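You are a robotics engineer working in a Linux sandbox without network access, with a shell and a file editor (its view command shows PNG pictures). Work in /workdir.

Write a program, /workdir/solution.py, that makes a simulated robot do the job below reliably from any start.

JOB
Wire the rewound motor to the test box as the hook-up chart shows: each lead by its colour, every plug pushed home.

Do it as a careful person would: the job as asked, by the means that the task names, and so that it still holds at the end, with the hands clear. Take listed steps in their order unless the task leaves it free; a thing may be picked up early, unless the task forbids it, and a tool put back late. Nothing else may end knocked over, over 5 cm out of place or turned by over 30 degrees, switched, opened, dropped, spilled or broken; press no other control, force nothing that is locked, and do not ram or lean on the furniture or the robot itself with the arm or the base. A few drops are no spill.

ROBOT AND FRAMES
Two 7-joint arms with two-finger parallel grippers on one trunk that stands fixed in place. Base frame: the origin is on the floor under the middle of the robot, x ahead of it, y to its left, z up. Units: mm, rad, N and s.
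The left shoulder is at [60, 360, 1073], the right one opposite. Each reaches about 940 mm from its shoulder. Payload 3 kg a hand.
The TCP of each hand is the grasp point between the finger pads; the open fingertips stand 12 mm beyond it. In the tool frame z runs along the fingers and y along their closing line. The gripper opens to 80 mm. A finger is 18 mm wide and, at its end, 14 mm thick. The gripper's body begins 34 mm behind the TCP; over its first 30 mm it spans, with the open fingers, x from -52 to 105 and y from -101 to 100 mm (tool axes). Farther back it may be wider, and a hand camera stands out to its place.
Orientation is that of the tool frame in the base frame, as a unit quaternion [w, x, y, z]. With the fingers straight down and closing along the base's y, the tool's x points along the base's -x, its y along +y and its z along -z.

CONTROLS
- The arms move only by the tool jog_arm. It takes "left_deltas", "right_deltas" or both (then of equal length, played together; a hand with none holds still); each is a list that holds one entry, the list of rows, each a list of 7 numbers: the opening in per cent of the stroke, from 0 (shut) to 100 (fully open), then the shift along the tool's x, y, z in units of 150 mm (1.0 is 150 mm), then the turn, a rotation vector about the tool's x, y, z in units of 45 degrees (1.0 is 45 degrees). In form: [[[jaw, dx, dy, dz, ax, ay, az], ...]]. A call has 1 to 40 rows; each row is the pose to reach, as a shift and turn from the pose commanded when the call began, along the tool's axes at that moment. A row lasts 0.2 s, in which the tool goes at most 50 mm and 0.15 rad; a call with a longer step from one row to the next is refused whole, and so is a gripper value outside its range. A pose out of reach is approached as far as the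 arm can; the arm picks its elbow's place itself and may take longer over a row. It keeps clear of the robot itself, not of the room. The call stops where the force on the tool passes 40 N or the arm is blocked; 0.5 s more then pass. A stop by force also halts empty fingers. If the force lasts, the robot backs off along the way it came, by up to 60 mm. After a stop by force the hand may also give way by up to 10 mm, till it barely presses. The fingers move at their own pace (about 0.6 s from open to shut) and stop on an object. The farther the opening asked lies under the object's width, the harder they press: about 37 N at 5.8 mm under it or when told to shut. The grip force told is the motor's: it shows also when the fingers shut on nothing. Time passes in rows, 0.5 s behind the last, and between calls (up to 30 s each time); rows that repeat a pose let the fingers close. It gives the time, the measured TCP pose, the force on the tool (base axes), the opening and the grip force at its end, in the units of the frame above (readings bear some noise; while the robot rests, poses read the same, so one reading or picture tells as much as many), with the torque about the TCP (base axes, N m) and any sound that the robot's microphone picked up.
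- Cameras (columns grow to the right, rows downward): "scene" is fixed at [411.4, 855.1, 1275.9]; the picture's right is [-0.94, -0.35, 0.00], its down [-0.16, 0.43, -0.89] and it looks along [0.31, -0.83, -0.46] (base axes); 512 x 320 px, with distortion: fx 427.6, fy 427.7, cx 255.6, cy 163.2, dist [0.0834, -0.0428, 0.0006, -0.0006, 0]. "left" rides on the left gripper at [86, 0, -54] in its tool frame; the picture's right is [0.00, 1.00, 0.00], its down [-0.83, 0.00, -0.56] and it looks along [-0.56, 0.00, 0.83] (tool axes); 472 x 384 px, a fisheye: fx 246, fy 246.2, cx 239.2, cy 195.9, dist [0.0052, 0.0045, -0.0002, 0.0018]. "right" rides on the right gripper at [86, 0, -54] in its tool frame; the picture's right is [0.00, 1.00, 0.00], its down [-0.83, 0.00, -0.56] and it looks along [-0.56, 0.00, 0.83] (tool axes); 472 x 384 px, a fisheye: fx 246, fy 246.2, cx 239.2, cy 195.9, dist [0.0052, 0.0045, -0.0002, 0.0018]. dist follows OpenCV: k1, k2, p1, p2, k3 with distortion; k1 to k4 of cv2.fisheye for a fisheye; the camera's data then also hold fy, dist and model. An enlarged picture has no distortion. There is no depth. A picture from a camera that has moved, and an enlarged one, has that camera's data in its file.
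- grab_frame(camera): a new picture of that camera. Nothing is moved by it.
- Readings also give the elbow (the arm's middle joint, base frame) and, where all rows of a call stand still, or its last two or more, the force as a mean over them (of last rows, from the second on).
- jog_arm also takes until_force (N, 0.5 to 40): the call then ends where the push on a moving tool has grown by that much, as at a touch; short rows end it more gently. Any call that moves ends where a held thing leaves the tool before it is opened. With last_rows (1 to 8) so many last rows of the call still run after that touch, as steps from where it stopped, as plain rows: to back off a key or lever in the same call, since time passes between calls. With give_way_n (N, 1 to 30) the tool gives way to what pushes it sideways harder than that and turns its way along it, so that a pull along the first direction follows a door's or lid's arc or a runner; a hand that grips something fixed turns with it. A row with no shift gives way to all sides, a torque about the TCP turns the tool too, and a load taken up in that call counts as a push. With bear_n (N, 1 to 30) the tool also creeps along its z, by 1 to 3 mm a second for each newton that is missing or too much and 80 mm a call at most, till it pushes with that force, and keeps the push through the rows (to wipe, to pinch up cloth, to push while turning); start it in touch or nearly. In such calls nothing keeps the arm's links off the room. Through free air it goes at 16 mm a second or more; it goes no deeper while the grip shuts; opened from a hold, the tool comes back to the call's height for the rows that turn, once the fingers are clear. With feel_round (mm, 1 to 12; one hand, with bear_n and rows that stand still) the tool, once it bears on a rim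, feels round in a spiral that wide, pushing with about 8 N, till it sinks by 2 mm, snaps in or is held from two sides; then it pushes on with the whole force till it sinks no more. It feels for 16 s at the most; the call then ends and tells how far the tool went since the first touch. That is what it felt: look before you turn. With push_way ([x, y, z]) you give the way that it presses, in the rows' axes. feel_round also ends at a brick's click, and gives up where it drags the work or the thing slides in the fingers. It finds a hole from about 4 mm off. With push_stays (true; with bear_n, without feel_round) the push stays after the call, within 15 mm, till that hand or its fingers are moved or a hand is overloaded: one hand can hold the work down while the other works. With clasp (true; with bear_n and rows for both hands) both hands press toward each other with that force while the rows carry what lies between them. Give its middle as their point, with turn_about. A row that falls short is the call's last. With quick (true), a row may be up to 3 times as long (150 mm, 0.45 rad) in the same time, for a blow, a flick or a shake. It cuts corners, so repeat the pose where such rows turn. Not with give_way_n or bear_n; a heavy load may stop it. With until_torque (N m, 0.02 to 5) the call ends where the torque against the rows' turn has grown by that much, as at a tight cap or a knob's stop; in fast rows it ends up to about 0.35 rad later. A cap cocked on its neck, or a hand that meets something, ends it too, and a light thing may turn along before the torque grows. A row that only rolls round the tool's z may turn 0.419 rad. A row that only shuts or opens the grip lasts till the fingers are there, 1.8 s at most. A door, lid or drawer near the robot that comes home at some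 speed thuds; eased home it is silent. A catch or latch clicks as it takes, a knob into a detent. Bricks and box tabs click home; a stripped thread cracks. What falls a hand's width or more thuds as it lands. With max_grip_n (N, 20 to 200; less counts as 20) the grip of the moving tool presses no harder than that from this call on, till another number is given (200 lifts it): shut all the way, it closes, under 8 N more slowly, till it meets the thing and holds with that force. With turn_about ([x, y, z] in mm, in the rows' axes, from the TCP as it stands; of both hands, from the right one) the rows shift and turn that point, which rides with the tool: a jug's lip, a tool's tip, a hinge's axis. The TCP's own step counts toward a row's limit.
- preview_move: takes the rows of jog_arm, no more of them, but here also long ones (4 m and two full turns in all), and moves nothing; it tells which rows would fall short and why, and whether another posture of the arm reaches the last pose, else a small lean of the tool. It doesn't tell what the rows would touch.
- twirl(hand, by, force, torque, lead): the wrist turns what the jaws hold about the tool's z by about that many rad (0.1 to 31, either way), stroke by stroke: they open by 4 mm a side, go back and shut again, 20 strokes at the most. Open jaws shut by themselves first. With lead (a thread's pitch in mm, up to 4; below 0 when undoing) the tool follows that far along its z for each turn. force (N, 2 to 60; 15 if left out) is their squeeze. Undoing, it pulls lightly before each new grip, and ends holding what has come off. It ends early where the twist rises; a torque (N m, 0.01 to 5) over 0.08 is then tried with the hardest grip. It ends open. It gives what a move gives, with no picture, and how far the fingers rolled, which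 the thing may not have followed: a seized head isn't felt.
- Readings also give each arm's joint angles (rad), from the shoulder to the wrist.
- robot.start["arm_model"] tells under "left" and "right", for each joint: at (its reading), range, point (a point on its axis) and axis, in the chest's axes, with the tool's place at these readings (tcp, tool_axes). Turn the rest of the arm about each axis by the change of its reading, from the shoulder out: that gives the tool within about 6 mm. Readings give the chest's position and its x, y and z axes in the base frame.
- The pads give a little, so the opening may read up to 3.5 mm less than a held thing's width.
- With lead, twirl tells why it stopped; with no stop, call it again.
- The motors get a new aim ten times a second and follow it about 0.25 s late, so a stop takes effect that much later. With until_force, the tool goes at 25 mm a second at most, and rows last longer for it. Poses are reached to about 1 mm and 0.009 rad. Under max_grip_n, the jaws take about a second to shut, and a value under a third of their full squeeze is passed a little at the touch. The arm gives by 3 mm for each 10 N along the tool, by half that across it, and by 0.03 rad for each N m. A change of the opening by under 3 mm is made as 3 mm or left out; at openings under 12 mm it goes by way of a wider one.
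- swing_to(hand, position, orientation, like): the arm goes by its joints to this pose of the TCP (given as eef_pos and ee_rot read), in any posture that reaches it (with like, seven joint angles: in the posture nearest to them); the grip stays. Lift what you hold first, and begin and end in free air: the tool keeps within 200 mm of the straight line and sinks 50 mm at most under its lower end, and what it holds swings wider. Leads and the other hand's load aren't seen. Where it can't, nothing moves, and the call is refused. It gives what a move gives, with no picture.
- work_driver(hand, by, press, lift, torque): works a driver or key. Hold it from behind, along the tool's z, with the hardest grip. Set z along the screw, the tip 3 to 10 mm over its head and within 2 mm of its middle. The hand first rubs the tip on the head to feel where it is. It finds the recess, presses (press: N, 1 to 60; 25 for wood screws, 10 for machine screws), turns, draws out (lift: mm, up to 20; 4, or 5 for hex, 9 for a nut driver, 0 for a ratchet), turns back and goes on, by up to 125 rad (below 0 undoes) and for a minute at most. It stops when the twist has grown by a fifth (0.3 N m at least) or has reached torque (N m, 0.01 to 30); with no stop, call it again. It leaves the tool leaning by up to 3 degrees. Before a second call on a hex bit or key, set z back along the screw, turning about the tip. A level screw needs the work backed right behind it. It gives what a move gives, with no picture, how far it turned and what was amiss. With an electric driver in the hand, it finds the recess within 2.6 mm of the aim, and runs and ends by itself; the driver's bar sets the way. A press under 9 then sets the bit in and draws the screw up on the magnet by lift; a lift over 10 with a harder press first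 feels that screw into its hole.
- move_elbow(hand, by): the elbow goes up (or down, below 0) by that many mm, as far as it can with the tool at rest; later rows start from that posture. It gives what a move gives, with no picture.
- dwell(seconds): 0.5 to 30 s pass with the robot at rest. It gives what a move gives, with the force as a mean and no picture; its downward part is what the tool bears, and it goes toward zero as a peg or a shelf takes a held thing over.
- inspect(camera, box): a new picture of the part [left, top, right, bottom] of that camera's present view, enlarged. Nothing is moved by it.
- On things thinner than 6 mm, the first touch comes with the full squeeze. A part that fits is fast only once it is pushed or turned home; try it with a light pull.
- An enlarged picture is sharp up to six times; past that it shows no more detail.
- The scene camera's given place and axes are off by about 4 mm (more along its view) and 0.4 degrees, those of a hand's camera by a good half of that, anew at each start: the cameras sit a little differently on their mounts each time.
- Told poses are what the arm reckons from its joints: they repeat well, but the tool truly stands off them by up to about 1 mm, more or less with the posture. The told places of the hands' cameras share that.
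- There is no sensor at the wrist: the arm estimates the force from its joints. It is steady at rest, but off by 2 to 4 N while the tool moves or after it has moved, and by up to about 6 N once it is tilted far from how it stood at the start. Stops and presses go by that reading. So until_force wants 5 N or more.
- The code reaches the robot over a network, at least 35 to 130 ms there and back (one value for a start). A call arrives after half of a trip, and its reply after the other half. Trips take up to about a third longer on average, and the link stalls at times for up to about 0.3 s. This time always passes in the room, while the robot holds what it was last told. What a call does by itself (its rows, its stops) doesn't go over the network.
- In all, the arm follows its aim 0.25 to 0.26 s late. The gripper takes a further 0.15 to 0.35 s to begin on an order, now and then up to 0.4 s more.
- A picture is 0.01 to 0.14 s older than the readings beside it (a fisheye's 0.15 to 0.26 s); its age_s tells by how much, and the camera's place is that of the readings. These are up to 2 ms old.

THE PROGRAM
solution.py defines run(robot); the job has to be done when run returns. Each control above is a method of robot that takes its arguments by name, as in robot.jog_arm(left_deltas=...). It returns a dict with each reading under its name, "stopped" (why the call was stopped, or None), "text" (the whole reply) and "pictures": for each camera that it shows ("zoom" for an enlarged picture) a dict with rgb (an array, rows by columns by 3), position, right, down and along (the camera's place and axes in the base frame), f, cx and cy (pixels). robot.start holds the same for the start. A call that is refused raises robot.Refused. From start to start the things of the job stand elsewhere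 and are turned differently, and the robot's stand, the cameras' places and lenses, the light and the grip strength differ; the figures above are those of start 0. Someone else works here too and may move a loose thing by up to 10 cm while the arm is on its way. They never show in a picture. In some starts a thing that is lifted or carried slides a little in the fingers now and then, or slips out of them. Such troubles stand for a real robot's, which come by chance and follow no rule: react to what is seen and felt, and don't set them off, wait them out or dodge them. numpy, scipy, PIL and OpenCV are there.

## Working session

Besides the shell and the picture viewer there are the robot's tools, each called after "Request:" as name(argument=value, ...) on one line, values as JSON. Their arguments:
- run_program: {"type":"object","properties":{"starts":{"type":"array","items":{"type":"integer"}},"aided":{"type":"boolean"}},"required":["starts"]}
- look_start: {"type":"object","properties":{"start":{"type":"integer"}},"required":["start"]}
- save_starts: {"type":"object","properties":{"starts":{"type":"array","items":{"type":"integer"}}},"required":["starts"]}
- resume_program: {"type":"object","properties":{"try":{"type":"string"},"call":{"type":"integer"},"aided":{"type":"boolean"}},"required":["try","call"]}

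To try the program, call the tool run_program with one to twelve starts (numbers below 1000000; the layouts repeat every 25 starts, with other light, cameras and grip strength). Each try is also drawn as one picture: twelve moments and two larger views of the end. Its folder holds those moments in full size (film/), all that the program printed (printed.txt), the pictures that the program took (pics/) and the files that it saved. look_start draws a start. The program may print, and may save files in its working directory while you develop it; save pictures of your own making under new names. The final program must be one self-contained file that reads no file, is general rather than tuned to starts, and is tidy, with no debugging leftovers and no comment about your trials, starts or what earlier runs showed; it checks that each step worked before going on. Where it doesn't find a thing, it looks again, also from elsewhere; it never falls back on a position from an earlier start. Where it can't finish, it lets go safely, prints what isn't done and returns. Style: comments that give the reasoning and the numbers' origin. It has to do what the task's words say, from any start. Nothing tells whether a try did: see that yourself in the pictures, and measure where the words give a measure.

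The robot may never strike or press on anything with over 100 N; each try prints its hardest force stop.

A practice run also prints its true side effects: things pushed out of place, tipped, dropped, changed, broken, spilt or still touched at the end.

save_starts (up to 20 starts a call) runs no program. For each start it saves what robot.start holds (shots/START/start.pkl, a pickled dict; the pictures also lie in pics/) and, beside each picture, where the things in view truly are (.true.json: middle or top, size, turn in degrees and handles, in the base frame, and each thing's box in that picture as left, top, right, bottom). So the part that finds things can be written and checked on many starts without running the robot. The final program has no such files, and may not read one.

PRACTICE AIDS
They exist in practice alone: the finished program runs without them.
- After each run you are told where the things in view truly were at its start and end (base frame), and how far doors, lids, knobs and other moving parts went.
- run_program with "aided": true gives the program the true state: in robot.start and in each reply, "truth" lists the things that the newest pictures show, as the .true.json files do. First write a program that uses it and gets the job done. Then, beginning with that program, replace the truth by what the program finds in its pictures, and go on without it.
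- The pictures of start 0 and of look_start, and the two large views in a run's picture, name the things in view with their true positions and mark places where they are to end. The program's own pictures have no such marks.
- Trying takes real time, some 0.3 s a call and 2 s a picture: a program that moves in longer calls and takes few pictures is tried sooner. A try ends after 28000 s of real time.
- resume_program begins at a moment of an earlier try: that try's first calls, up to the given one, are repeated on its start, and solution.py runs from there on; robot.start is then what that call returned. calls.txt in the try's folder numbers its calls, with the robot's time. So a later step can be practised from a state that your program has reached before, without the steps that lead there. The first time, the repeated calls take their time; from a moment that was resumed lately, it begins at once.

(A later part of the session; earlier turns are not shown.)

```bash
cd /workdir/dev && cat src/f_job.py
```

```text
# ---------------------------------------------------------------- the job

# The hook-up chart, and the labels of the sockets from the robot's left to its right.
CHART = {"red": ("1", "LOW"), "blue": ("2", "MID"), "yellow": ("3", "HIGH"),
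         "black": ("N", "COM"), "green": ("C1", "RUN"), "white": ("C2", "AUX")}
LABELS = (("1", "2", "3", "N", "C1", "C2"), ("RUN", "LOW", "COM", "HIGH", "AUX", "MID"))

DOWN = frame(-Z, -X)
SCAN_BOX = (104, 0, 374, 270)       # the part of a hand's picture that its fingers leave free


def column(colour, row):
    return LABELS[row].index(CHART[colour][row])


class Grip:
    """A way to hold a plug: `angle` from the fingers' direction to the plug's, toward the camera."""

    def __init__(self, angle, reach, skew=0, play=14):
        self.angle, self.axis = angle, turn(Y, angle) @ Z
        self.reach = reach      # from the pin's tip to the TCP
        self.skew = skew        # a plug that lies askew between the fingers turns straight as they shut
        self.opening = (12 + 18 * abs(np.sin(np.radians(skew)))) / np.cos(np.radians(skew)) + play
        self.cost = abs(skew) / 25 + (14 - play) / 10

    def variants(self, most):
        return [Grip(self.angle, self.reach, skew, play) for skew in range(-most, most + 1, 15) for play in (14, 9)]

    def pose(self, plug, floor):
        """Where the hand takes the plug: as deep between the pads as the floor under the fingertips allows."""
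        axes = frame(turn(Z, self.skew) @ plug.axis, Z)
        R, up = axes @ frame(self.axis, -Z).T, axes[:, 0]
        p = plug.at(self.reach) + 3 * up
        sunk = floor + 1.0 - hand_points(p, R, self.opening)[:2 * len(FINGER), 2].min()
        return p + up * max(sunk, 0) / up[2], R

    def __repr__(self):  #DBG
        return f"<grip {self.angle} skew {self.skew} open {self.opening:.0f}>"  #DBG


LEANING, SQUARE, STEEP = Grip(44, 40.0), Grip(-90, 37.0), Grip(32, 39.0)
ANY_GRIPS = [Grip(sign * angle, 33.0) for angle in (90, 65, 115, 45, 135) for sign in (-1, 1)]


def upright(axis, lean):
    """The tool frame in which a plug along `axis` (tool frame) points down, the hand leaning toward `lean`."""
    return frame(-Z, -lean) @ frame(axis, Z).T


def hand_points(p, R, opening):
    return p + np.vstack(hand_parts(opening)) @ R.T


class Job:
    def __init__(self, robot):
        self.hands = self.left, self.right = Hand(robot, "left"), Hand(robot, "right")
        self.bench = None
        self.last_seen = {}

    # ------------------------------------------------------------ looking round

    def survey(self):
        left, right = self.hands
        left.line((600, 330, 1010), DOWN, step=45)
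        for x, y in ((660, -70), (700, -150), (620, 20)):
            right.line((x, y, 1020), DOWN, step=45, hold=1, jaw=80)
            view = right.look()
            origin, yaw, fit = find_sockets(view, 760)
            if fit > 0.7:
                break
        else:
            raise Trouble("the two socket boxes are not in sight")
        self.bench = left.bench = right.bench = view.bench = bench = Bench(origin, yaw)
        # The picture gives the height to 4 mm only; a touch beside the test box's sockets tells it exactly.
        right.line(origin - 22 * X + 45 * Z, jaw=0)
        right.line(right.aim - 28 * Z)
        if right.line(right.aim - 20 * Z, step=2, until_force=6):
            raise Trouble("the test box is not where it seemed to be")
        top = right.p[2] - 13.6
        log("touch", top, "seen", origin)  #DBG
        right.line(right.aim + 60 * Z)
        self.bench = left.bench = right.bench = view.bench = Bench(level(origin) + top * Z, yaw)
        self.park(right)
        left.line(self.bench.origin + (60, 200, 260), hold=1, step=45, jaw=80)
        self.bench.find_chart([view, left.look()])
        for side in (1, -1):
            views = self.scan(self.bench.origin + (70, side * 260, -BOX_HEIGHT))
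            for colour in set(CHART) - set(self.last_seen):
                plugs = [plug for plug in find_plugs(self.bench, views, colour) if plug.score > 0.7]
                log("survey", colour, plugs)  #DBG
                if plugs:
                    self.last_seen[colour] = np.mean([plug.middle for plug in plugs], 0)

    def park(self, hand):
        hand.travel(self.bench, np.array([480, hand.sign * 480, self.bench.table + 280]), DOWN, 200)

    def make_room(self, hand):
        other = self.left if hand is self.right else self.right
        if other.sign * other.p[1] < 400 or other.p[2] < self.bench.table + 200:
            self.park(other)

    def nearest_first(self, point):
        return sorted(self.hands, key=lambda hand: -hand.sign * self.bench.local(point)[1])

    def scan(self, spot):
        """Two pictures of the table round a spot, taken 90 mm apart."""
        for tilt in (15, 0, -20):       # the more the fingers point outward, the farther the camera sees
            R = turn(Y, tilt) @ DOWN
            eye = level(spot) + (self.bench.table + 320) * Z - 320 * np.tan(np.radians(23 - tilt)) * X
            for hand in self.nearest_first(spot):
                first, second = (eye - R @ CAMERA + way * hand.sign * Y for way in (45, -45))
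                if hand.posture(second, R, self.bench, spare=30) is not None and hand.posture(first, R, self.bench) is not None:
                    self.make_room(hand)
                    hand.travel(self.bench, first, R, 200)
                    hand.line(jaw=80, hold=2)
                    views = [hand.look(SCAN_BOX)]
                    hand.line(second, hold=1)
                    views.append(hand.look(SCAN_BOX))
                    self.bench.note_leads(views)
                    return views
        return []

    def search(self, colour):
        """The loose plugs of a colour: looks where they last were, then all over the table."""
        bench = self.bench
        spots = [bench.origin + (x, y, -BOX_HEIGHT) for x, y in ((60, 260), (60, -260), (30, 0), (180, 30), (60, 520), (60, -520))]
        if colour in self.last_seen:
            spots = [self.last_seen[colour]] + sorted(spots, key=lambda spot: norm(spot - self.last_seen[colour]))
        for spot in spots:
            views = self.scan(spot)
            plugs = find_plugs(bench, views, colour)
            log("search", colour, spot, plugs)  #DBG
            plugs = [plug for plug in plugs if plug.score > 0.68]
            if plugs:
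                self.last_seen[colour] = plugs[0].middle
                return views, plugs
        raise Trouble(f"no loose {colour} plug is in sight")

    # ------------------------------------------------------------ planning

    def fits(self, p, R, opening, margin, skip=None):
        """Whether the hand has room there; only its fingers may come down to the table."""
        points, n = hand_points(p, R, opening), 2 * len(FINGER)
        room = self.bench.clearance(points, skip)
        return room[n:].min() > margin and room[:n].min() > 0 and points[n:, 2].min() > self.bench.table + 4

    def reaches(self, hand, plug, grip):
        p, R = grip.pose(plug, self.bench.floor(plug.middle))
        return (all(self.fits(p + rise * Z, R, grip.opening, 4) for rise in (0, 25, 50))
                and hand.posture(p, R, self.bench) is not None)

    def choose_grip(self, hand, plug, grips, views):
        """Of the grips that the hand can take, the plainest one with nothing else under its fingers."""
        def cost(grip):
            p, R = grip.pose(plug, self.bench.floor(plug.middle))
            swept = np.array([(x, side * y, FINGERTIP - 2) for x in (-8, -4, 0, 4, 8) for side in (-1, 1)
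                              for y in np.linspace(9, grip.opening / 2 + 13, 7)])
            bare = np.max([view.sample(view.likeness("wood"), p + swept @ R.T) for view in views], 0)
            return grip.cost + 12 * (1 - bare.mean()) + 1 - abs(R[2, 2])

        return next((grip for grip in sorted(grips, key=cost) if self.reaches(hand, plug, grip)), None)

    def plan_lean(self, hand, grip, row, col):
        """Which way the hand leans while it plugs in: toward the robot, and to its shoulder if it must."""
        socket = self.bench.socket(row, col)
        for yaw in ((19, 10, 0, 30, 40) if row == MOTOR else (0, 10, 19)):
            lean = heading(180 - hand.sign * yaw)
            R = upright(grip.axis, lean)
            p = socket + (grip.reach - 6) * Z + 9 * lean
            if self.fits(p, R, 12, 0, (row, col)) and hand.posture(p, R, self.bench, spare=25) is not None:
                return lean

    def resting_places(self, colour, side):
        """Places for a lead's second plug while its first is in the motor's socket; the roomiest first."""
        bench = self.bench
        ways = heading(side * np.arange(70, 146, 5.0))
        spots = level(bench.socket(MOTOR, column(colour, MOTOR))) + 225 * ways + (bench.table + BODY_RADIUS) * Z
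        worth = np.minimum(bench.free_room(spots, colour), 55) + np.minimum(bench.clearance(spots), 80)
        worth -= 60 * norm(ways - heading(side * 110.0))
        return [Plug(colour, spots[k], ways[k], 1) for k in np.argsort(-worth)]

    def open_places(self, colour, near):
        """Places in the open for a plug of a lead that is loose at both ends; roomy and near ones first."""
        bench = self.bench
        spots = (bench.origin + grid(-90, 151, -460, 461, BODY_RADIUS - BOX_HEIGHT, 30.0)).reshape(-1, 3)
        room = np.minimum(bench.free_room(spots, colour), bench.clearance(spots) - 20)
        order = np.argsort(0.05 * norm(spots - near) - np.minimum(room, 65))
        return [Plug(colour, spots[k], heading(yaw), 1) for k in order[:60] if room[k] > 35 for yaw in (-90.0, 90.0, 0.0)]

    # ------------------------------------------------------------ picking and plugging

    def pick(self, hand, plug, grip):
        """Takes a loose plug. Gives its tip and axis in the tool frame."""
        floor = self.bench.floor(plug.middle)
        p, R = grip.pose(plug, floor)
        log("   pick", hand.side, plug, grip)  #DBG
        self.make_room(hand)
        hand.jaw = grip.opening
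        hand.travel(self.bench, p + 50 * Z, R, 200)
        for k in range(3):
            view = hand.zoom([plug.at(-15), plug.at(75)], 15)
            seen = refit_plug(view, plug)
            log("   close", seen)  #DBG
            if seen.score < 0.65:
                raise Trouble(f"the {plug.colour} plug is no longer there")
            moved, plug = norm(seen.middle - plug.middle), seen
            p, R = grip.pose(plug, floor)
            hand.line(p + 14 * Z, R, hold=1)
            if moved < 3 and k > 0:
                break
        hand.line(p, step=4, until_force=8)
        hand.grip(0)
        log("   gripped", hand.width, "z", hand.p[2] - p[2])  #DBG
        if not 10.3 < hand.width < 12.4:
            hand.grip(grip.opening)
            hand.line(hand.aim + 50 * Z)
            raise Trouble(f"the fingers did not close on the {plug.colour} plug alone")
        axis = unit(plug.axis @ hand.R * (1, 0, 1)) if grip.skew == 0 else grip.axis
        tip = ((plug.at(grip.reach) - hand.p) @ hand.R + grip.reach * axis) * (1, 0, 1)
        log("   prior", tip, axis)  #DBG
        return tip, axis

    def see_held(self, hand, tip, axis, doubt):
        if not 10.3 < hand.width < 12.4:
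            raise Trouble("the plug has slipped out of the fingers")
        view = hand.zoom(hand.p + np.array([tip + 6 * axis, tip - 60 * axis]) @ hand.R.T, 12)
        return measure_held(view, tip, axis, doubt)

    def glide(self, hand, tip, target, R):
        """Brings the held plug's tip to the target, on the lowest level way that is free."""
        start = hand.aim + hand.aim_R @ tip
        way = level(start) + np.linspace(0, 1, 12)[:, None] * level(target - start)
        for z in target[2] + np.array([0, 20, 40, 60]):
            if all(self.fits(at + z * Z - R @ tip, R, 12, 3) and self.bench.clearance(at + z * Z) > 6 for at in way):
                break
        for at in (way[0] + z * Z, way[-1] + z * Z, target):
            if norm(at - R @ tip - hand.aim) > 0.1 and not hand.line(at - R @ tip, R, hold=2 * (norm(at - target) < 0.1)):
                raise Trouble("something is in the way to the socket")

    def enter(self, hand, tip, axis, row, col, lean):
        """Brings the held plug over its socket and its pin half-way in."""
        socket = self.bench.socket(row, col)
        tip, axis, fit = self.see_held(hand, tip, axis, 1.5)
        R = upright(axis, lean)
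        # The hole is seen from two places. Under a square grip the plug itself hides it from lower down.
        over = socket + (14 if row == MOTOR else 28) * Z
        aside = np.cross(Z, lean) * np.sign(np.cross(Z, lean) @ (hand.p - socket))
        places = [over + 30 * aside, over - 30 * aside, over + 40 * Z]
        views = []
        for at in (next((at for at in places if self.fits(at - R @ tip, R, 12, 2) and self.bench.clearance(at) > 6), places[-1]), over):
            self.glide(hand, tip, at, R)
            views.append(hand.zoom(socket, 39))
        hole, clear = measure_socket(views, socket)
        tip, axis, fit = self.see_held(hand, tip, axis, 0.6)
        log("   hole", hole - socket, clear, "tilt", R @ axis)  #DBG
        for k, (deep, side) in enumerate(((0, 0), (1, 0), (-1, 0), (2, 0), (-2, 0), (0.5, 1), (-0.5, -1), (0.5, -1), (-0.5, 1), (3, 0), (-3, 0))):
            spot = hole - 1.1 * deep * lean + side * np.cross(Z, lean) - R @ tip
            hand.rows([(level(hand.aim) + (spot[2] + 4) * Z, R)] * (k > 0) + [(spot + h * Z, R) for h in (6, 4, 3, 2, 1, 0, -1, -2.5, -4, -5.5, -7)], pressing=True)
            at = hand.p + hand.R @ tip - hole
            log("   poke", deep, side, at, hand.force)  #DBG
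            if at[2] < -3.0:
                return tip, hole
        raise Trouble("the pin did not find the hole")

    def push_home(self, hand, tip, row, hole, lean):
        if row == MOTOR:
            # Leaning this far, the camera would meet the test box. The half-seated plug stands by
            # itself, so the fingers let go and take it again more steeply.
            stem = hand.p + hand.R @ (tip * (1, 0, 1))
            hand.grip(18)
            hand.line(stem + STEEP.reach * Z + 4 * lean, upright(STEEP.axis, lean), hold=1)
            hand.grip(0)
            tip = (stem - hand.p) @ hand.R + tip * Y
        # Pushed up, the arm yields outward too, by a fifth as much; the push leans against that.
        way = unit(0.13 * unit(level(hand.kin.shoulder - hand.p)) - Z)
        for force, rock in ((31, 0), (34, 2), (35, 4)):
            mouth, R = level(hand.aim + hand.aim_R @ tip) + hole[2] * Z, hand.aim_R
            tilts = [turn(heading(45.0 * k), rock * min(k / 8, 1)) for k in range(1, 41)]
            hand.rows([(mouth + T @ (hand.aim - mouth) + 0.9 * k * way, T @ R) for k, T in enumerate(tilts, 1)], until_force=force)
            log("   pushed", rock, (hand.p + hand.R @ tip - hole), hand.force, [l for l in hand.text.split("\n") if "heard" in l])  #DBG
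            snapped = "snap" in hand.text
            if snapped:
                break
        hand.grip(20)
        log("   open", hand.p + hand.R @ tip - hole, hand.force)  #DBG
        hand.aim, hand.aim_R = hand.p, hand.R
        hand.line(hand.aim - 45 * hand.aim_R[:, 2])
        return snapped

    def plug_in(self, hand, plug, grip, row, lean):
        bench, colour = self.bench, plug.colour
        col = column(colour, row)
        tip, axis = self.pick(hand, plug, grip)
        R = upright(axis, lean)
        if row == MOTOR:
            spot = self.last_seen[colour] = self.resting_places(colour, np.sign(bench.local(plug.middle)[1]))[0].middle
            log("   rest", spot)  #DBG
            hand.travel(bench, spot + 220 * Z - R @ tip, R, 150)
        else:
            hand.travel(bench, bench.socket(row, col) + 70 * Z - 15 * X - R @ tip, R, 95)
        tip, hole = self.enter(hand, tip, axis, row, col, lean)
        self.push_home(hand, tip, row, hole, lean)
        bench.plugged[row, col] = True

    def move_plug(self, hand, plug, grip, place):
        """Lays a plug down at a better place."""
        log("   move to", place)  #DBG
        self.pick(hand, plug, grip)
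        p, R = Grip(grip.angle, grip.reach).pose(place, self.bench.table)
        hand.travel(self.bench, p + 20 * Z, R, 95)
        hand.line(p + 1.5 * Z, step=4, until_force=8)
        hand.grip(24)
        hand.line(hand.aim + 50 * Z)
        self.last_seen[plug.colour] = place.middle

    def advance(self, colour, row):
        """Plugs one end of a lead in, or else lays it so that this can be done next."""
        col, wanted = column(colour, row), LEANING if row == MOTOR else SQUARE
        views, plugs = self.search(colour)
        leans = {hand: self.plan_lean(hand, wanted, row, col) for hand in self.nearest_first(plugs[0].middle)}
        able = [hand for hand in leans if leans[hand] is not None]
        for most in (0, 30):
            for plug in plugs:
                for hand in able:
                    grip = self.choose_grip(hand, plug, wanted.variants(most), views)
                    if grip:
                        return self.plug_in(hand, plug, grip, row, leans[hand])
        for plug in plugs:
            side = np.sign(self.bench.local(plug.middle)[1])
            places = self.open_places(colour, plug.middle) if row == MOTOR else self.resting_places(colour, side) + self.resting_places(colour, -side)
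            for hand in self.nearest_first(plug.middle):
                grip = self.choose_grip(hand, plug, [g for grip in ANY_GRIPS for g in grip.variants(45)], views)
                for place in places if grip else ():
                    if any(self.reaches(h, place, wanted) for h in able) and self.reaches(hand, place, Grip(grip.angle, grip.reach)):
                        return self.move_plug(hand, plug, grip, place)
        raise Trouble(f"no hand can take a {colour} plug as it lies")
```

```bash
cd /workdir/dev && cat src/c_bench.py src/d_plugs.py src/e_fine.py; cat e3.py e4.py; cat dv.py lg.sh build.py
```

```text
# ---------------------------------------------------------------- the bench

PITCH, ROW_GAP = 40.0, 115.0        # between sockets, and between the two rows of six
SOCKET_RADIUS = 7.0                 # the dark collar round each hole
BOX_HEIGHT = 40.0
TEST, MOTOR = 0, 1                  # the near row and the far row
# Sockets in the bench's own axes, [row, column]; columns count from the robot's left.
SOCKETS = np.array([[[ROW_GAP * row, PITCH * (2.5 - column), 0] for column in range(6)] for row in (TEST, MOTOR)])


def brightness(rgb):
    """Log brightness: its differences do not depend on the exposure."""
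    return np.log(rgb.astype(np.float32).mean(-1) + 8)


def find_sockets(view, z):
    """Finds the grid of twelve dark discs near height z. Gives its origin, its yaw and how well it fits."""
    plane = grid(450, 950, -400, 300, z, 1.0)
    image = view.sample(brightness(view.rgb), plane)
    r = norm(np.mgrid[-12:13, -12:13].T)
    disc = np.clip(r - SOCKET_RADIUS + 0.5, 0, 1).astype(np.float32)
    match = np.pad(cv2.matchTemplate(image, disc, cv2.TM_CCOEFF_NORMED), 12)
    slack = cv2.dilate(match, np.ones((3, 3)))
    best = (-1,)
    for yaw in range(-12, 13, 2):
        for scale in np.arange(0.86, 1.15, 0.02):       # the grid looks larger if it is higher than z
            offsets = np.rint(scale * SOCKETS.reshape(-1, 3) @ turn(Z, yaw).T)[:, :2].astype(int)
            total = sum(np.roll(slack, -o, (0, 1)) for o in offsets) / 12
            if total.max() > best[0]:
                best = total.max(), offsets + np.unravel_index(total.argmax(), total.shape)
    seen, fits = [], []
    for i, j in np.clip(best[1], 4, np.array(match.shape) - 5):
        patch = match[i - 4:i + 5, j - 4:j + 5]
        peak = np.maximum(patch - 0.8 * patch.max(), 1e-6)
        seen.append(plane[i, j] + [*(np.array(ndimage.center_of_mass(peak)) - 4), 0])
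        fits.append(patch.max())
    # As complex numbers, seen = origin + factor * model; the factor holds both yaw and scale.
    model, seen = (np.reshape(a, (-1, 3)) @ (1, 1j, 0) for a in (SOCKETS, seen))
    factor, origin = np.linalg.lstsq(np.column_stack([model, np.ones(12)]), seen, rcond=None)[0]
    log("grid", best[0], min(fits), abs(factor), np.abs(origin + factor * model - seen).max())  #DBG
    origin = view.eye + (np.array([origin.real, origin.imag, z]) - view.eye) / abs(factor)
    return origin, np.degrees(np.angle(factor)), min(fits)


def box_distance(points, low, high):
    d = np.maximum(np.subtract(low, points), np.subtract(points, high))
    return norm(np.maximum(d, 0)) + np.minimum(d.max(-1), 0)


class Bench:
    """Where the fixed things are, and which sockets hold a plug."""

    # Corners in the bench's axes (origin: the middle of the test row, on the box's top).
    BOXES = [((ROW_GAP * row - 38, -128, -40), (ROW_GAP * row + 30, 128, 0)) for row in (TEST, MOTOR)]
    TABS = [((ROW_GAP * row - 18, -148, -40), (ROW_GAP * row + 10, 148, -35)) for row in (TEST, MOTOR)]
    # The motor is bolted down behind its terminal box, its thin wires run in between.
    MOTOR_PARTS = [((210, -260, -40), (310, -140, -20)), ((208, -240, -40), (312, -155, 80)),
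                   ((250, -300, -40), (270, -155, 35)), ((140, -170, -40), (270, -10, 0))]

    def __init__(self, origin, yaw):
        self.origin, self.R = origin, turn(Z, yaw)
        self.table = origin[2] - BOX_HEIGHT
        self.plugged, self.leads = np.zeros((2, 6), bool), {}
        self.map = grid(*(origin[0] + np.array([-260, 460])), *(origin[1] + np.array([-700, 700])), self.table, 4.0)
        self.chart = np.full(self.map.shape[:2], 999, np.float32)       # distance to the chart's foot
        self.solids = [origin + block(*zip(low, high)) @ self.R.T for low, high in self.BOXES + self.TABS + self.MOTOR_PARTS[:3]]

    def socket(self, row, column):
        return self.origin + self.R @ SOCKETS[row, column]

    def local(self, points):
        return (points - self.origin) @ self.R

    def cell(self, image, points):
        """Values of an image laid out like self.map, under points."""
        ij = np.clip((points[..., :2] - self.map[0, 0, :2]) / 4.0, 0, np.array(image.shape) - 1)
        return sample(image, ij[..., ::-1])

    def floor(self, points):
        """Height of the table or the box under points."""
        flat = level(self.local(points)) - 10 * Z
        on_box = np.min([box_distance(flat, *box) for box in self.BOXES], 0) < 0
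        return self.table + BOX_HEIGHT * on_box

    def to_seated(self, points, skip=None):
        """Distance from points to the nearest plug that sits in a socket; it stands 40 mm high."""
        b, d = self.local(points), 999.0
        for row, column in np.argwhere(self.plugged):
            if (row, column) != skip:
                off = b - SOCKETS[row, column]
                d = np.minimum(d, np.hypot(norm(off[..., :2]), np.maximum(off[..., 2] - 40, 0)) - 6)
        return d

    def clearance(self, points, skip=None):
        """Distance from points to the nearest fixed thing above the table, or to a seated plug."""
        d = np.min([box_distance(self.local(points), *box) for box in self.BOXES + self.TABS + self.MOTOR_PARTS], 0)
        # The chart leans back by more than one in five.
        chart = self.cell(self.chart, points - 0.2 * (points[..., 2:] - self.table) * X)
        return np.minimum(np.minimum(d, chart), self.to_seated(points, skip))

    def note_leads(self, views):
        """Brings the map of where each lead lies up to date, as far as the pictures reach."""
        points = self.map + 4 * Z
        shown = np.min([view.sample(np.ones(view.rgb.shape[:2], np.float32), points) for view in views], 0) > 0.99
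        for colour in (*HUES, "black", "white"):
            there = np.min([view.sample(cv2.dilate(view.likeness(colour), np.ones((3, 3))), points) for view in views], 0) > 0.6
            self.leads[colour] = np.where(shown, there, self.leads.get(colour, False))

    def free_room(self, points, colour):
        """Distance from points on the table to the leads of other colours."""
        taken = np.any([there for other, there in self.leads.items() if other != colour], 0)
        return self.cell(4 * ndimage.distance_transform_edt(~taken).astype(np.float32), points)

    def find_chart(self, views):
        """Marks the large white thing behind the boxes, and all that lies behind it, as taken."""
        taken = np.zeros(self.chart.shape, np.uint8)
        for view in views:
            white = (self.local(self.map)[..., 0] > ROW_GAP + 30) & (view.sample(view.likeness("white"), self.map) > 0.5)
            # Closing fills the print in, opening takes the white lead out.
            white = ndimage.binary_opening(ndimage.binary_closing(white, np.ones((3, 3))), np.ones((6, 6)))
            labels, count = ndimage.label(white)
            for label in range(1, count + 1):
                if (labels == label).sum() > 300:
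                    taken[labels == label] = 1
        if taken.any():
            cv2.fillConvexPoly(taken, cv2.convexHull(cv2.findNonZero(taken)), 1)
            self.chart = 4 * ndimage.distance_transform_edt(np.maximum.accumulate(taken, 0) == 0).astype(np.float32) - 6


# ---------------------------------------------------------------- finding loose plugs

# A plug, measured from the tip of its pin: pin to 16 mm (4 thick), body to 46 mm (12 thick),
# tail to 56 mm (7 to 5.5 thick). A 4 mm cable, 300 mm long, follows.
PIN, BODY_END, TAIL_END = 16.0, 46.0, 56.0
BODY_MIDDLE, BODY_RADIUS = 31.0, 6.0


def probes(*groups):
    """Rows of (along, across, weight); the weight of a group is shared among its points."""
    return np.array([(s, w, weight / len(along) / len(across))
                     for weight, along, across in groups for s in along for w in across])


# The lead's colour is looked for where the weight is positive, and must be absent elsewhere.
PLUG_PROBES = probes((0.7, (18, 22, 26, 31, 36, 40, 44), (-4.3, 0, 4.3)), (0.15, (48, 51, 54), (-1.5, 1.5)),
                     (0.15, (59, 63, 67), (0,)), (-0.5, (18, 24, 31, 38, 44), (-8, 8)), (-0.2, (49, 53), (-5.3, 5.3)),
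                     (-0.25, (7, 10, 13), (-4.3, 4.3)), (-0.15, (-4, -8, -12), (0,)))


class Plug:
    def __init__(self, colour, middle, axis, score):
        self.colour, self.middle, self.axis, self.score = colour, middle, axis, score     # axis: toward the tip

    def at(self, s):
        """The point of the axis s mm behind the tip."""
        return self.middle + self.axis * (BODY_MIDDLE - s)

    def __repr__(self):  #DBG
        return f"<{self.colour} {self.middle.round(1)} yaw {np.degrees(np.arctan2(self.axis[1], self.axis[0])):.0f} dip {np.degrees(np.arcsin(-self.axis[2])):.0f} s {self.score:.2f}>"  #DBG


def plug_score(view, colour, middles, axes):
    """How well plugs at these poses fit a picture; 1 at best."""
    across = unit(np.cross(axes, middles - view.eye))
    s, w, weight = PLUG_PROBES.T
    points = middles[:, None] + axes[:, None] * (BODY_MIDDLE - s)[:, None] + across[:, None] * w[:, None]
    return view.sample(view.softened(colour, norm(middles[0] - view.eye)), points) @ weight


def climb(score, start, spread, rounds=14, count=120):
    """Seeks the highest score near `start`, by random tries whose scatter shrinks round the best."""
    rng = np.random.default_rng(0)
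    best, spread = np.array(start, float), np.array(spread, float)
    cover = np.diag(spread ** 2)
    for _ in range(rounds):
        tries = rng.multivariate_normal(best, cover, count, method="cholesky")
        tries[0] = best
        top = tries[np.argsort(-score(tries))[:count // 8]]
        cover = 0.4 * cover + 0.6 * (top - best).T @ (top - best) / len(top)
        best = top[:len(top) // 2].mean(0)
    return best, float(score(best[None])[0])


def pointing(yaw, dip):
    return heading(yaw) * np.cos(np.radians(dip))[..., None] - Z * np.sin(np.radians(dip))[..., None]


def fit_plug(bench, views, colour, middle, axis, spread=3.0):
    """The pose of a loose plug near a guess, from pictures taken at different places."""
    def score(t):
        middles, axes = t[:, :3], pointing(t[:, 3], t[:, 4])
        fit = np.mean([plug_score(view, colour, middles, axes) for view in views], 0)
        # It can't sink into what it lies on, and it most likely lies flat on it.
        lift = middles[:, 2] - bench.floor(middles) - BODY_RADIUS
        sunk = np.maximum(15 * np.abs(axes[:, 2]) - lift - 3, 0)
        return fit - 0.02 * sunk - 0.04 * np.tanh(np.abs(lift) / 8) - 0.04 * np.tanh(np.abs(t[:, 4]) / 15)

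    guess = (*middle, np.degrees(np.arctan2(axis[1], axis[0])), np.degrees(np.arcsin(-axis[2])))
    t, best = climb(score, guess, (spread, spread, spread, 6, 6))
    rest = bench.floor(t[:3]) + BODY_RADIUS
    if abs(t[2] - rest) < 6 and abs(t[4]) < 12:         # within the pictures' doubt of lying flat
        way = t[:3] - np.mean([view.eye for view in views], 0)
        t = np.array([*(t[:3] + way * (rest - t[2]) / way[2]), t[3], 0])
    return Plug(colour, t[:3], pointing(t[3], t[4]), best)


def find_plugs(bench, views, colour):
    """All loose plugs of a colour that both pictures show, the clearest first."""
    up, yaw, dip, shift = (a.ravel() for a in np.meshgrid(
        np.arange(0, 70, 8.0), np.arange(0, 360, 12.0), (0.0, 25.0, 50.0), (-6.0, 0.0, 6.0)))
    axes, guesses = pointing(yaw, dip), []
    for view in views:
        # Plug bodies are the spots where the colour fills a disc too wide for a cable.
        plane = grid(*(bench.origin[0] + np.array([-220, 400])), view.eye[1] - 380, view.eye[1] + 380, bench.table + 6, 2.0)
        seen = view.sample(view.likeness(colour), plane)
        spot = cv2.GaussianBlur(seen, (0, 0), 2) - cv2.GaussianBlur(seen, (0, 0), 7)
        peaks = np.argwhere((spot == cv2.dilate(spot, np.ones((7, 7)))) & (spot > 0.25))
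        for i, j in sorted(peaks.tolist(), key=lambda ij: -spot[ij[0], ij[1]])[:30]:
            # The spot gives a ray; the height on it and the plug's direction are tried out.
            way = view.eye - plane[i, j]
            middles = plane[i, j] + way * (up / way[2])[:, None] + axes * shift[:, None]
            fit = np.mean([plug_score(v, colour, middles, axes) for v in views], 0) - 0.001 * dip
            fit -= bench.to_seated(middles) < 14
            for k in {fit.argmax(), (fit - dip - up).argmax()}:         # the best of all, and the best on the table
                guesses.append((fit[k], middles[k], axes[k]))
    tried, plugs = [], []
    for fit, middle, axis in sorted(guesses, key=lambda g: -g[0]):
        if fit > 0.3 and len(tried) < 8 and all(norm(middle - p.middle) + 20 * norm(axis - p.axis) > 11 for p in tried):
            tried.append(fit_plug(bench, views, colour, middle, axis))
    for plug in sorted(tried, key=lambda p: -p.score):
        if plug.score > 0.55 and bench.to_seated(plug.middle) > 10 and all(norm(plug.middle - p.middle) > 13 for p in plugs):
            plugs.append(plug)
    return plugs


def refit_plug(view, plug):
    """The plug's place and heading anew from one close picture; its height and dip are kept."""
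    yaw, dip = np.degrees(np.arctan2(plug.axis[1], plug.axis[0])), np.degrees(np.arcsin(-plug.axis[2]))

    def score(t):
        middles = plug.middle + level(t)
        return plug_score(view, plug.colour, middles, pointing(yaw + t[:, 2], np.full(len(t), dip)))

    tries = np.stack(np.meshgrid(np.arange(-15, 16, 3.0), np.arange(-15, 16, 3.0), np.arange(-20, 21, 10.0)), -1).reshape(-1, 3)
    t, best = climb(score, tries[score(tries).argmax()], (2, 2, 5))
    return Plug(plug.colour, plug.middle + level(t), pointing(yaw + t[2], dip), best)


# ---------------------------------------------------------------- measuring close up

def slopes(view, blur):
    """How sharply the colour changes along the picture's rows and along its columns."""
    c = cv2.GaussianBlur(np.sqrt(view.rgb.astype(np.float32)), (0, 0), blur)
    # The root keeps one glaring edge from outvoting many faint ones.
    return [np.sqrt(blur * norm(cv2.Sobel(c, -1, dx, 1 - dx)) + 0.3) for dx in (1, 0)]


def outline(eye_along, eye_off):
    """Points (along, across, toward the eye) on a plug's sides and on its ends, as seen from an eye."""
    sides = [(s, side * r, r * r / eye_off) for side in (-1, 1) for s, r in
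             [(s, 1.9) for s in np.arange(3, 15.0)] + [(s, 5.95) for s in np.arange(18, 45, 2.0)]
             + [(s, np.interp(s, (BODY_END, TAIL_END), (3.5, 2.75))) for s in np.arange(47, 56, 2.0)]]
    ends = []
    # Each end is chamfered: of its two rims, the one that looks farthest out makes the outline.
    for way, rims, across in ((-1, ((0, 0.9), (1.2, 1.6), (2.2, 1.9)), np.linspace(-0.7, 0.7, 5)),
                              (-1, ((PIN, 5.0), (PIN + 1, 6.0)), np.outer((-1, 1), np.linspace(2.7, 4.7, 6)).ravel()),
                              (1, ((BODY_END, 5.0), (BODY_END - 1, 6.0)), np.outer((-1, 1), np.linspace(3.9, 4.8, 5)).ravel()),
                              (1, ((TAIL_END, 2.75),), (-2.5, -2.3, 2.3, 2.5))):
        for w in across:
            choices = [(s, w, m * np.sqrt(r * r - w * w)) for s, r in rims for m in (-1, 1)]
            ends.append(max(choices, key=lambda c: way * (c[0] - eye_along) / (eye_off - c[2])))
    return np.array(sides), np.array(ends)


def measure_held(view, tip, axis, doubt=1.0):
    """Fits the outline of the plug in the fingers. Tip and axis are in the tool frame, as guess and as result."""
    eye = (view.eye - view.p) @ view.R
    toward = unit((eye - tip) - axis * ((eye - tip) @ axis))
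    across = np.cross(axis, toward)
    parts = outline((tip - eye) @ axis, (eye - tip) @ toward)
    # Unknowns: the shift (3), two tilts, and the width, which varies as the faceted body is rolled.
    spread = np.array([2.5 * doubt, 2.0, 2.0, 1.0 * doubt, 1.0, 0.015])

    def pose(t):
        middle = tip - 36 * axis + t[:, :1] * axis + t[:, 1:2] * across + t[:, 2:3] * toward
        return middle, unit(axis + np.radians(t[:, 3:4]) * toward + np.radians(t[:, 4:5]) * across)

    def edges(t, images):
        middle, a = pose(t)
        w = unit(np.cross(a, toward))
        total = 0
        for part, image in zip(parts, images):
            radial = part[:, 1:2] * w[:, None] + part[:, 2:3] * np.cross(w, a)[:, None]
            points = middle[:, None] + (36 - part[:, :1]) * a[:, None] + radial * (1 + t[:, None, 5:])
            total = total + view.sample(image, view.p + points @ view.R.T).mean(1)
        return total - np.log1p((t / spread) ** 2) @ (0.05, 0.05, 0.05, 0.2, 0.05, 0.1)

    pixel = norm(eye - tip) / view.focal[0]
    coarse, fine = slopes(view, 0.45 / pixel), slopes(view, 1.5)
    shifts = np.array([(a, b, 0, c, 0, 0) for a in np.linspace(-3, 3, 25) for b in np.linspace(-2.5, 2.5, 21)
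                       for c in (-2, 0, 2)]) * spread
    starts = shifts[np.argsort(-edges(shifts, coarse))[:12:3]]
    found = [climb(lambda t: edges(t, coarse), t, spread * 0.5, 8)[0] for t in starts]
    t, fit = max((climb(lambda t: edges(t, fine), t, spread * 0.25, 30) for t in found), key=lambda f: f[1])
    middle, a = pose(t[None])
    log("   held", t, "fit", fit, "base", float(fine[0].mean() + fine[1].mean()), "tip", middle[0] + 36 * a[0])  #DBG
    return middle[0] + 36 * a[0], a[0], fit - fine[0].mean() - fine[1].mean()


def measure_socket(views, guess):
    """The middle of the dark collar near `guess`, and how clear its edge is."""
    rim = heading(np.arange(0, 360, 6.0))

    def contrast(centres, images, gap):
        total = 0
        for view, image in zip(views, images):
            at = view.project(centres[:, None] + SOCKET_RADIUS * rim)
            along = np.roll(at, 1, 1) - np.roll(at, -1, 1)
            out = unit(along[..., ::-1] * (1, -1))
            out *= np.sign(np.sum(out * (at - at.mean(1, keepdims=True)), -1, keepdims=True))
            total = total + np.tanh((sample(image, at + gap * out) - sample(image, at - gap * out)) / 40).mean(1)
        return total / len(views)

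    grey = [view.rgb.astype(np.float32).mean(-1) for view in views]
    coarse, fine = ([cv2.GaussianBlur(g, (0, 0), blur) for g in grey] for blur in (4.0, 1.5))
    steps = np.arange(-8, 8.1, 1.0)
    centres = guess + np.stack(np.meshgrid(steps, steps, steps), -1).reshape(-1, 3)
    centre = climb(lambda c: contrast(c, coarse, 4.0), centres[contrast(centres, coarse, 6.0).argmax()], (1, 1, 1), 10)[0]
    return climb(lambda c: contrast(c, fine, 1.0), centre, (0.3, 0.3, 0.3))


def run(robot):
    job = Job(robot)
    b = job.bench = job.left.bench = job.right.bench = Bench(np.array([644.82,-53.32,759.8]), 0.0)
    hand = job.right; hand.jaw = 0
    tip = np.array([22.13,-2.47,35.3]); lean = heading(199.); side = np.cross(Z, lean)
    hole = hand.p + hand.R @ tip - np.array([0.79,0.59,-4.86])
    def show(s):
        d = hand.p + hand.R @ tip - hole
        log(s, np.array([d @ lean, d @ side, d[2]]), 'F', np.array([hand.force @ lean, hand.force @ side, hand.force[2]]), 'snap' in hand.text, [l for l in hand.text.split('\n') if 'torque' in l and 'right' in l][0][-22:])
    show('start'); log(hand.q)
    stem = hand.p + hand.R @ (tip * (1, 0, 1))
    hand.grip(18)
    R = upright(turn(Y, 32) @ Z, lean)
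    hand.line(stem + 39 * Z + 4 * lean, R, hold=1)
    hand.grip(0)
    tip = (stem - hand.p) @ hand.R + tip * Y
    show('regrasp')
    hand.line(hand.aim - 11 * Z + 2 * lean, pressing=True, hold=2); show('11')
    a = hand.aim
    for m in (2, 4, 6):
        for k in range(0, 360, 90):
            if 'snap' in hand.text: return
            hand.line(a + m * turn(Z, k) @ lean, pressing=True, hold=1); show((m, k))
    hand.zoom([hole - 5 * Z, hole + 60 * Z], 10)


def run(robot):
    job = Job(robot)
    job.survey()
    for colour in ('yellow', 'black', 'red', 'white', 'green', 'blue'):
        for k in range(6):
            row = TEST if job.bench.plugged[MOTOR, column(colour, MOTOR)] else MOTOR
            if job.bench.plugged[row, column(colour, row)]:
                break
            log('=====', colour, row)
            try:
                job.advance(colour, row)
            except Trouble as e:
                log('TROUBLE', e)
    job.scan(job.bench.origin + (50, 0, -40))
    job.park(job.left); job.park(job.right)
    log(job.bench.plugged)
from lib import *
import glob
def rd(run):
    return sorted(glob.glob(f'/workdir/runs/{run}*'))
def V(d,n):
    if not d.startswith('/'): d=rd(d)[0]
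    o=pickle.load(open(f'{d}/v{n:03d}.pkl','rb')); v=View(o['pic'],o['p'],o['R'],o['width']); v.side=o['side']; bb=o.get('bench')
    if bb: v.bench=Bench(bb[0],np.degrees(np.arctan2(bb[1][1,0],bb[1][0,0]))); v.bench.plugged=bb[2]
    v.name=f'v{n:03d}'; return v
def top(im): return np.ascontiguousarray(im[::-1,::-1])
def sheet(ims,cols,scale=1,path='/workdir/dev/m1.png'):
    ims=[np.clip(i*255,0,255).astype(np.uint8) if i.dtype!=np.uint8 else i for i in ims]
    ims=[np.dstack([i]*3) if i.ndim==2 else i for i in ims]
    ims=[cv2.resize(i,None,fx=scale,fy=scale,interpolation=cv2.INTER_AREA) for i in ims]
    h=max(i.shape[0] for i in ims)+2; w=max(i.shape[1] for i in ims)+2; rows=(len(ims)+cols-1)//cols
    out=np.zeros((rows*h,cols*w,3),np.uint8)
    for k,i in enumerate(ims): out[k//cols*h:k//cols*h+i.shape[0],k%cols*w:k%cols*w+i.shape[1]]=i
    cv2.imwrite(path,out[...,::-1])
import json
def truth(layout):
    seen={}
    for f in glob.glob(f'/workdir/shots/{layout}/pics/*.true.json'):
        for t in json.load(open(f))['things']:
            if t['name'].endswith('plug'): seen[tuple(t['centre'])]=t['name'].split()[0]
    return [(c,np.array(p)) for p,c in seen.items()]
def draw_held(v,tip,axis,scale=2):
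    eye=(v.eye-v.p)@v.R; toward=unit((eye-tip)-axis*((eye-tip)@axis)); w=np.cross(axis,toward)
    im=cv2.resize(v.rgb,None,fx=scale,fy=scale,interpolation=cv2.INTER_CUBIC)
    im=(255*(im/255.)**0.7).astype(np.uint8)
    for part,c in zip(outline((tip-eye)@axis,(eye-tip)@toward),((255,0,0),(0,255,0))):
        P=tip-part[:,:1]*axis+part[:,1:2]*w+part[:,2:3]*toward
        for u in (v.project(v.p+P@v.R.T)+0.5)*scale-0.5: cv2.circle(im,(int(round(u[0])),int(round(u[1]))),1,c,-1)
    return im
#!/bin/bash
# condensed log: lg.sh run_dir_prefix [from] [to]
f=$(ls -d /workdir/runs/$1*/ | head -1)printed.txt
awk '/^   picture/{n=$2; next} {print "[" n "] " $0}' $f | grep -v -E "^\[[0-9]*\] (   prior|   open|survey|grid|touch|   held|   close)" | sed -E 's/stopped in row ([0-9]+) \([a-z ]*\): the force on the tool changed.*got/row \1 touch/; s/\(the readings.*one//; s/ +/ /g; s/ dip -?0 / /g' | grep -v "row [0-9]* touch" | cut -c1-${W:-170} | sed -n "${2:-1},${3:-400}p"
import sys, glob, re
final = '--final' in sys.argv
parts = [a for a in sys.argv[1:] if not a.startswith('--')]
files = sorted(glob.glob('/workdir/dev/src/[a-y]_*.py')) + ['/workdir/dev/' + (parts[0] if parts else 'src/z_run.py')]
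text = ''.join(open(f).read() for f in files)
open('/workdir/dev/lib.py', 'w').write(text)
if final:
    text = ''.join(l for l in text.splitlines(True) if not l.rstrip().endswith('#DBG'))
    text = re.sub(r'\n{4,}', '\n\n\n', text)
open('/workdir/solution.py', 'w').write(text)
compile(text, 'solution.py', 'exec')
print(len(text.splitlines()), 'lines')
```

```bash
cd /workdir && ls runs start0 shots; ls runs/017_start0 | head -30; ls runs/017_start0/film
```

```text
runs:
002_start1
003_start0
004_start0
005_start0
006_start0
007_start0
008_start0
009_start0
010_start0
011_start0
012_start0
013_start25
013_start26
013_start27
013_start28
013_start29
013_start30
013_start31
013_start32
013_start33
013_start34
013_start35
013_start36
014_start0
015_start0
016_start0
017_start0
017_start1
018_start0
019_start0
020_start0

shots:
0
1
10
11
2
3
4
5
6
7
8
9

start0:
pics
calls.txt
film
film.png
pics
printed.txt
solution.py
v001.pkl
v002.pkl
v003.pkl
v004.pkl
v005.pkl
v006.pkl
v007.pkl
v008.pkl
v009.pkl
v010.pkl
v011.pkl
v012.pkl
v013.pkl
v014.pkl
v015.pkl
v016.pkl
v017.pkl
v018.pkl
v019.pkl
v020.pkl
v021.pkl
v022.pkl
v023.pkl
v024.pkl
00_0s.png
01_36s.png
02_70s.png
03_99s.png
04_146s.png
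05_209s.png
06_290s.png
07_401s.png
08_556s.png
09_655s.png
10_770s.png
11_860s.png
```

View /workdir/start0/pics/000_scene.png

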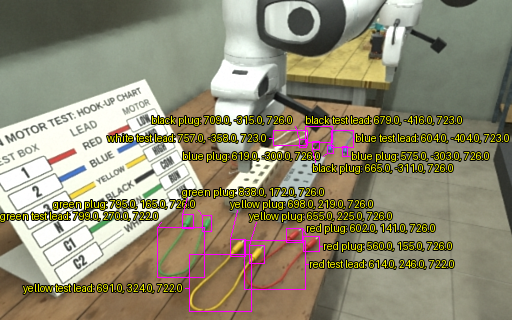

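View /workdir/runs/017_start0/film/11_860s.png

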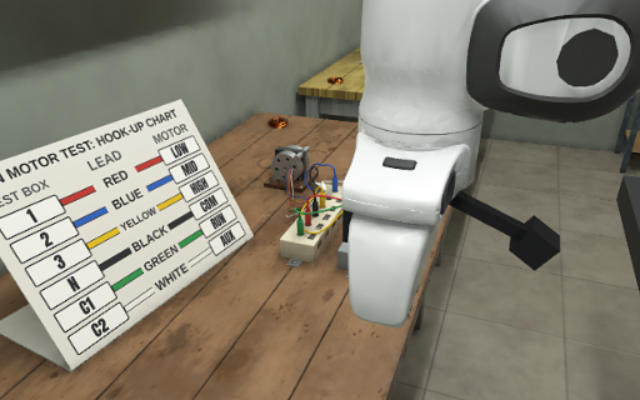

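```bash
cd /workdir && cat runs/020_start0/printed.txt | tail -20; cat runs/019_start0/printed.txt | tail -40; cat shots/0/pics/*scene.true.json | head -c 3000
```

```text
Traceback (most recent call last):
  File "solution.py", line 1056, in run
    show('start'); log(hand.q)
    ~~~~^^^^^^^^^
  File "solution.py", line 1055, in show
    log(s, np.array([d @ lean, d @ side, d[2]]), 'F', np.array([hand.force @ lean, hand.force @ side, hand.force[2]]), 'snap' in hand.text, [l for l in hand.text.split('\n') if 'torque' in l and 'right' in l][0][-22:])
                                                                                                                                            ~~~~~~~~~~~~~~~~~~~~~~~~~~~~~~~~~~~~~~~~~~~~~~~~~~~~~~~~~~~~~~~~~~~~^^^
IndexError: list index out of range
1 [ 1.18  0.8  -5.51] F [-4.  -1.2 21.6] give [ 2.22  1.37 13.1 ] False [ 0.31 -1.02 -0.09] 10.9
2 [ 1.44  0.82 -5.59] F [-3.6 -1.1 24.2] give [ 3.28  1.79 15.5 ] False [ 0.35 -1.27 -0.08] 10.9
3 [ 1.59  1.03 -5.67] F [-2.4  0.8 26.7] give [ 4.16  2.29 17.9 ] False [ 0.5  -1.5  -0.04] 10.9
4 [ 1.76  1.14 -6.56] F [ 0.4  0.4 27.8] give [ 4.9   2.41 19.07] False [ 0.52 -1.6  -0.05] 10.9
5 [ 1.66  1.14 -8.86] F [ 0.5  0.4 28. ] give [ 4.88  2.51 18.51] False [ 0.52 -1.6  -0.05] 11.1
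6 [  1.76   0.94 -10.35] F [ 3.   2.7 29. ] give [ 4.94  2.41 18.69] False [ 0.52 -1.75  0.07] 11.1
7 [  1.67   1.03 -11.46] F [ 1.  1. 29.] give [ 4.5   2.15 18.97] False [ 0.49 -1.61  0.06] 11.1
   picture 1 right t 81.1
([-0.9, -0.3, 0.0], 1.5) [  1.73   1.05 -11.55] F [ 4.3  2.1 28.3] give [ 5.92  2.64 18.87] False [ 0.54 -1.71 -0.05] 11.1
([-0.9, -0.3, 0.0], 3) [  1.79   0.94 -11.63] F [10.2  3.8 26.3] give [ 7.23  2.93 18.77] False [ 0.66 -1.95  0.09] 11.1
([-0.9, -0.3, 0.0], 4.5) [ -0.19  -0.16 -13.04] F [ 8.9  2.8 24.9] give [ 6.75  2.31 17.37] False [ 0.67 -1.84 -0.01] 11.1
([0.9, 0.3, -0.0], 1.5) [ -0.3    0.1  -13.81] F [-10.9  -1.9  27.7] give [ 1.48  0.86 16.67] False [ 0.32 -1.05 -0.07] 11.1
([0.9, 0.3, -0.0], 3) [ -0.09   0.49 -14.52] F [-14.1  -3.5  25.9] give [ 0.36  0.77 15.97] False [ 0.29 -0.91 -0.08] 11.2
([0.9, 0.3, -0.0], 4.5) [  0.68   0.59 -16.54] F [-13.9  -3.8  23.6] give [-0.16  0.48 13.97] False [ 0.15 -0.71 -0.1 ] 11.3
([0.3, -0.9, 0.0], 1.5) [  1.02   0.67 -16.6 ] F [-0.6  3.7 21.5] give [ 3.61  3.17 13.87] False [ 0.57 -1.23 -0.02] 11.3
([0.3, -0.9, 0.0], 3) [  1.03   0.64 -16.7 ] F [ 2.1  5.9 20.5] give [ 3.12  4.48 13.77] False [ 0.66 -1.25  0.14] 11.3
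([0.3, -0.9, 0.0], 4.5) [  1.02   0.5  -16.7 ] F [ 1.4  7.3 20.6] give [ 2.63  5.7  13.77] False [ 0.73 -1.23  0.28] 11.3
([-0.3, 0.9, -0.0], 1.5) [  0.98   0.34 -16.7 ] F [ 1.9 -1.3 19.5] give [ 4.59  0.23 13.77] False [ 0.23 -1.17 -0.11] 11.3
([-0.3, 0.9, -0.0], 3) [  0.99   0.38 -16.69] F [ 2.8 -2.5 19.5] give [ 5.07 -1.09 13.77] False [ 0.15 -1.19 -0.25] 11.3
([-0.3, 0.9, -0.0], 4.5) [  0.89   0.58 -16.79] F [ 3.5 -3.6 19.4] give [ 5.46 -2.31 13.67] False [ 0.15 -1.19 -0.25] 11.3
time_s: 92.7
left_eef_pos: [480.0, 479.9, 1000.2]
left_ee_rot: [0.0, -0.001, 1.0, -0.001]
left_force: [-0.6, -0.5, 0.1]
left_wrist_torque: [0.04, 0.0, 0.04]
left_grip_width: 79.9
left_gripper_force: 0.1
left_joint angles: [-0.159, -0.236, -0.12, 2.529, -0.035, 0.848, -0.25]
left_elbow: [64.1, 371.0, 1399.1]
right_eef_pos: [757.6, -111.0, 779.9]
right_ee_rot: [0.279, -0.156, 0.946, 0.045]
right_force: [3.5, -3.6, 19.4]
right_wrist_torque: [0.09, -0.21, -0.07]
right_grip_width: 11.3
right_gripper_force: 36.9
right_joint angles: [0.272, 1.211, 0.229, 0.869, 2.737, -0.52, -2.882]
right_elbow: [366.9, -255.1, 1109.0]
right joints allow a turn about the tool's z of: [4.887, -1.047]
chest position: [-0.3, -0.1, 1073.0]
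chest axes: [[1.0, 0.0, 0.0005], [0.0, 1.0, 0.0], [-0.0005, 0.0, 1.0]]
{"time_s": 0.0, "things": [{"name": "red test lead", "centre": [614.0, 246.0, 722.0], "corners": [[569.0, 180.0, 726.0], [610.0, 166.0, 726.0], [655.0, 286.0, 722.0], [614.0, 306.0, 722.0]], "top_z": 726.0, "box": [244, 240, 305, 289]}, {"name": "red plug", "centre": [560.0, 155.0, 726.0], "size": [12.0, 12.0, 56.0], "yaw": -13.0, "tilt": 90, "foot_top_z": [720.0, 733.0], "box": [303, 236, 319, 251]}, {"name": "red plug", "centre": [602.0, 141.0, 726.0], "size": [12.0, 12.0, 56.0], "yaw": 148.0, "tilt": 90, "foot_top_z": [720.0, 732.0], "box": [286, 228, 302, 242]}, {"name": "blue test lead", "centre": [604.0, -404.0, 723.0], "corners": [[577.0, -329.0, 726.0], [587.0, -459.0, 722.0], [635.0, -454.0, 722.0], [621.0, -325.0, 726.0]], "top_z": 726.0, "box": [331, 130, 353, 147]}, {"name": "blue plug", "centre": [575.0, -303.0, 726.0], "size": [12.0, 12.0, 56.0], "yaw": 173.0, "tilt": 90, "foot_top_z": [720.0, 732.0], "box": [342, 146, 347, 156]}, {"name": "blue plug", "centre": [619.0, -300.0, 726.0], "size": [12.0, 12.0, 56.0], "yaw": 116.0, "tilt": 90, "foot_top_z": [720.0, 732.0], "box": [327, 145, 333, 153]}, {"name": "yellow test lead", "centre": [691.0, 324.0, 722.0], "corners": [[658.0, 251.0, 726.0], [702.0, 245.0, 726.0], [717.0, 382.0, 722.0], [680.0, 384.0, 722.0]], "top_z": 726.0, "box": [189, 254, 251, 311]}, {"name": "yellow plug", "centre": [655.0, 225.0, 726.0], "size": [12.0, 12.0, 56.0], "yaw": -5.0, "tilt": 90, "foot_top_z": [720.0, 733.0], "box": [249, 245, 264, 263]}, {"name": "yellow plug", "centre": [698.0, 219.0, 726.0], "size": [12.0, 12.0, 56.0], "yaw": 164.0, "tilt": 90, "foot_top_z": [720.0, 732.0], "box": [230, 239, 245, 256]}, {"name": "black test lead", "centre": [679.0, -416.0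, 723.0], "corners": [[654.0, -473.0, 722.0], [697.0, -470.0, 722.0], [707.0, -340.0, 726.0], [663.0, -337.0, 726.0]], "top_z": 726.0, "box": [305, 126, 332, 142]}, {"name": "black plug", "centre": [665.0, -311.0, 726.0], "size": [12.0, 12.0, 56.0], "yaw": 165.0, "tilt": 90, "foot_top_z": [720.0, 732.0], "box": [312, 141, 319, 149]}, {"name": "black plug", "centre": [709.0, -315.0, 726.0], "size": [12.0, 12.0, 56.0], "yaw": 5.0, "tilt": 90, "foot_top_z": [720.0, 732.0], "box": [299, 139, 306, 147]}, {"name": "green test lead", "centre": [799.0, 270.0, 722.0], "corners": [[769.0, 319.0, 722.0], [790.0, 190.0, 726.0], [833.0, 198.0, 726.0], [810.0, 332.0, 722.0]], "top_z": 726.0, "box": [157, 227, 204, 277]}, {"name": "green plug", "centre": [795.0, 165.0, 726.0], "size": [12.0, 12.0, 56.0], "yaw": 15.0, "tilt": 90, "foot_top_z": [720.0, 733.0], "box": [202, 215, 211, 231]}, {"name": "green plug", "centre": [838.0, 172.0, 726.0], "size": [12.0, 12.0, 56.0], "yaw": -176.0, "tilt": 90, "foot_top_z": [720.0, 733.0], "box": [182, 214, 193, 228]}, {"name": "white test lead", "centre": [757.0, -358.0, 723.0], "corners": [[716.0, -403.0, 722.0], [761.0, -415.0, 722.0], [802.0, -292.0, 726.0], [760.0, -278.0, 726.0]], "top_z": 726.0, "box": [273, 130, 307
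```

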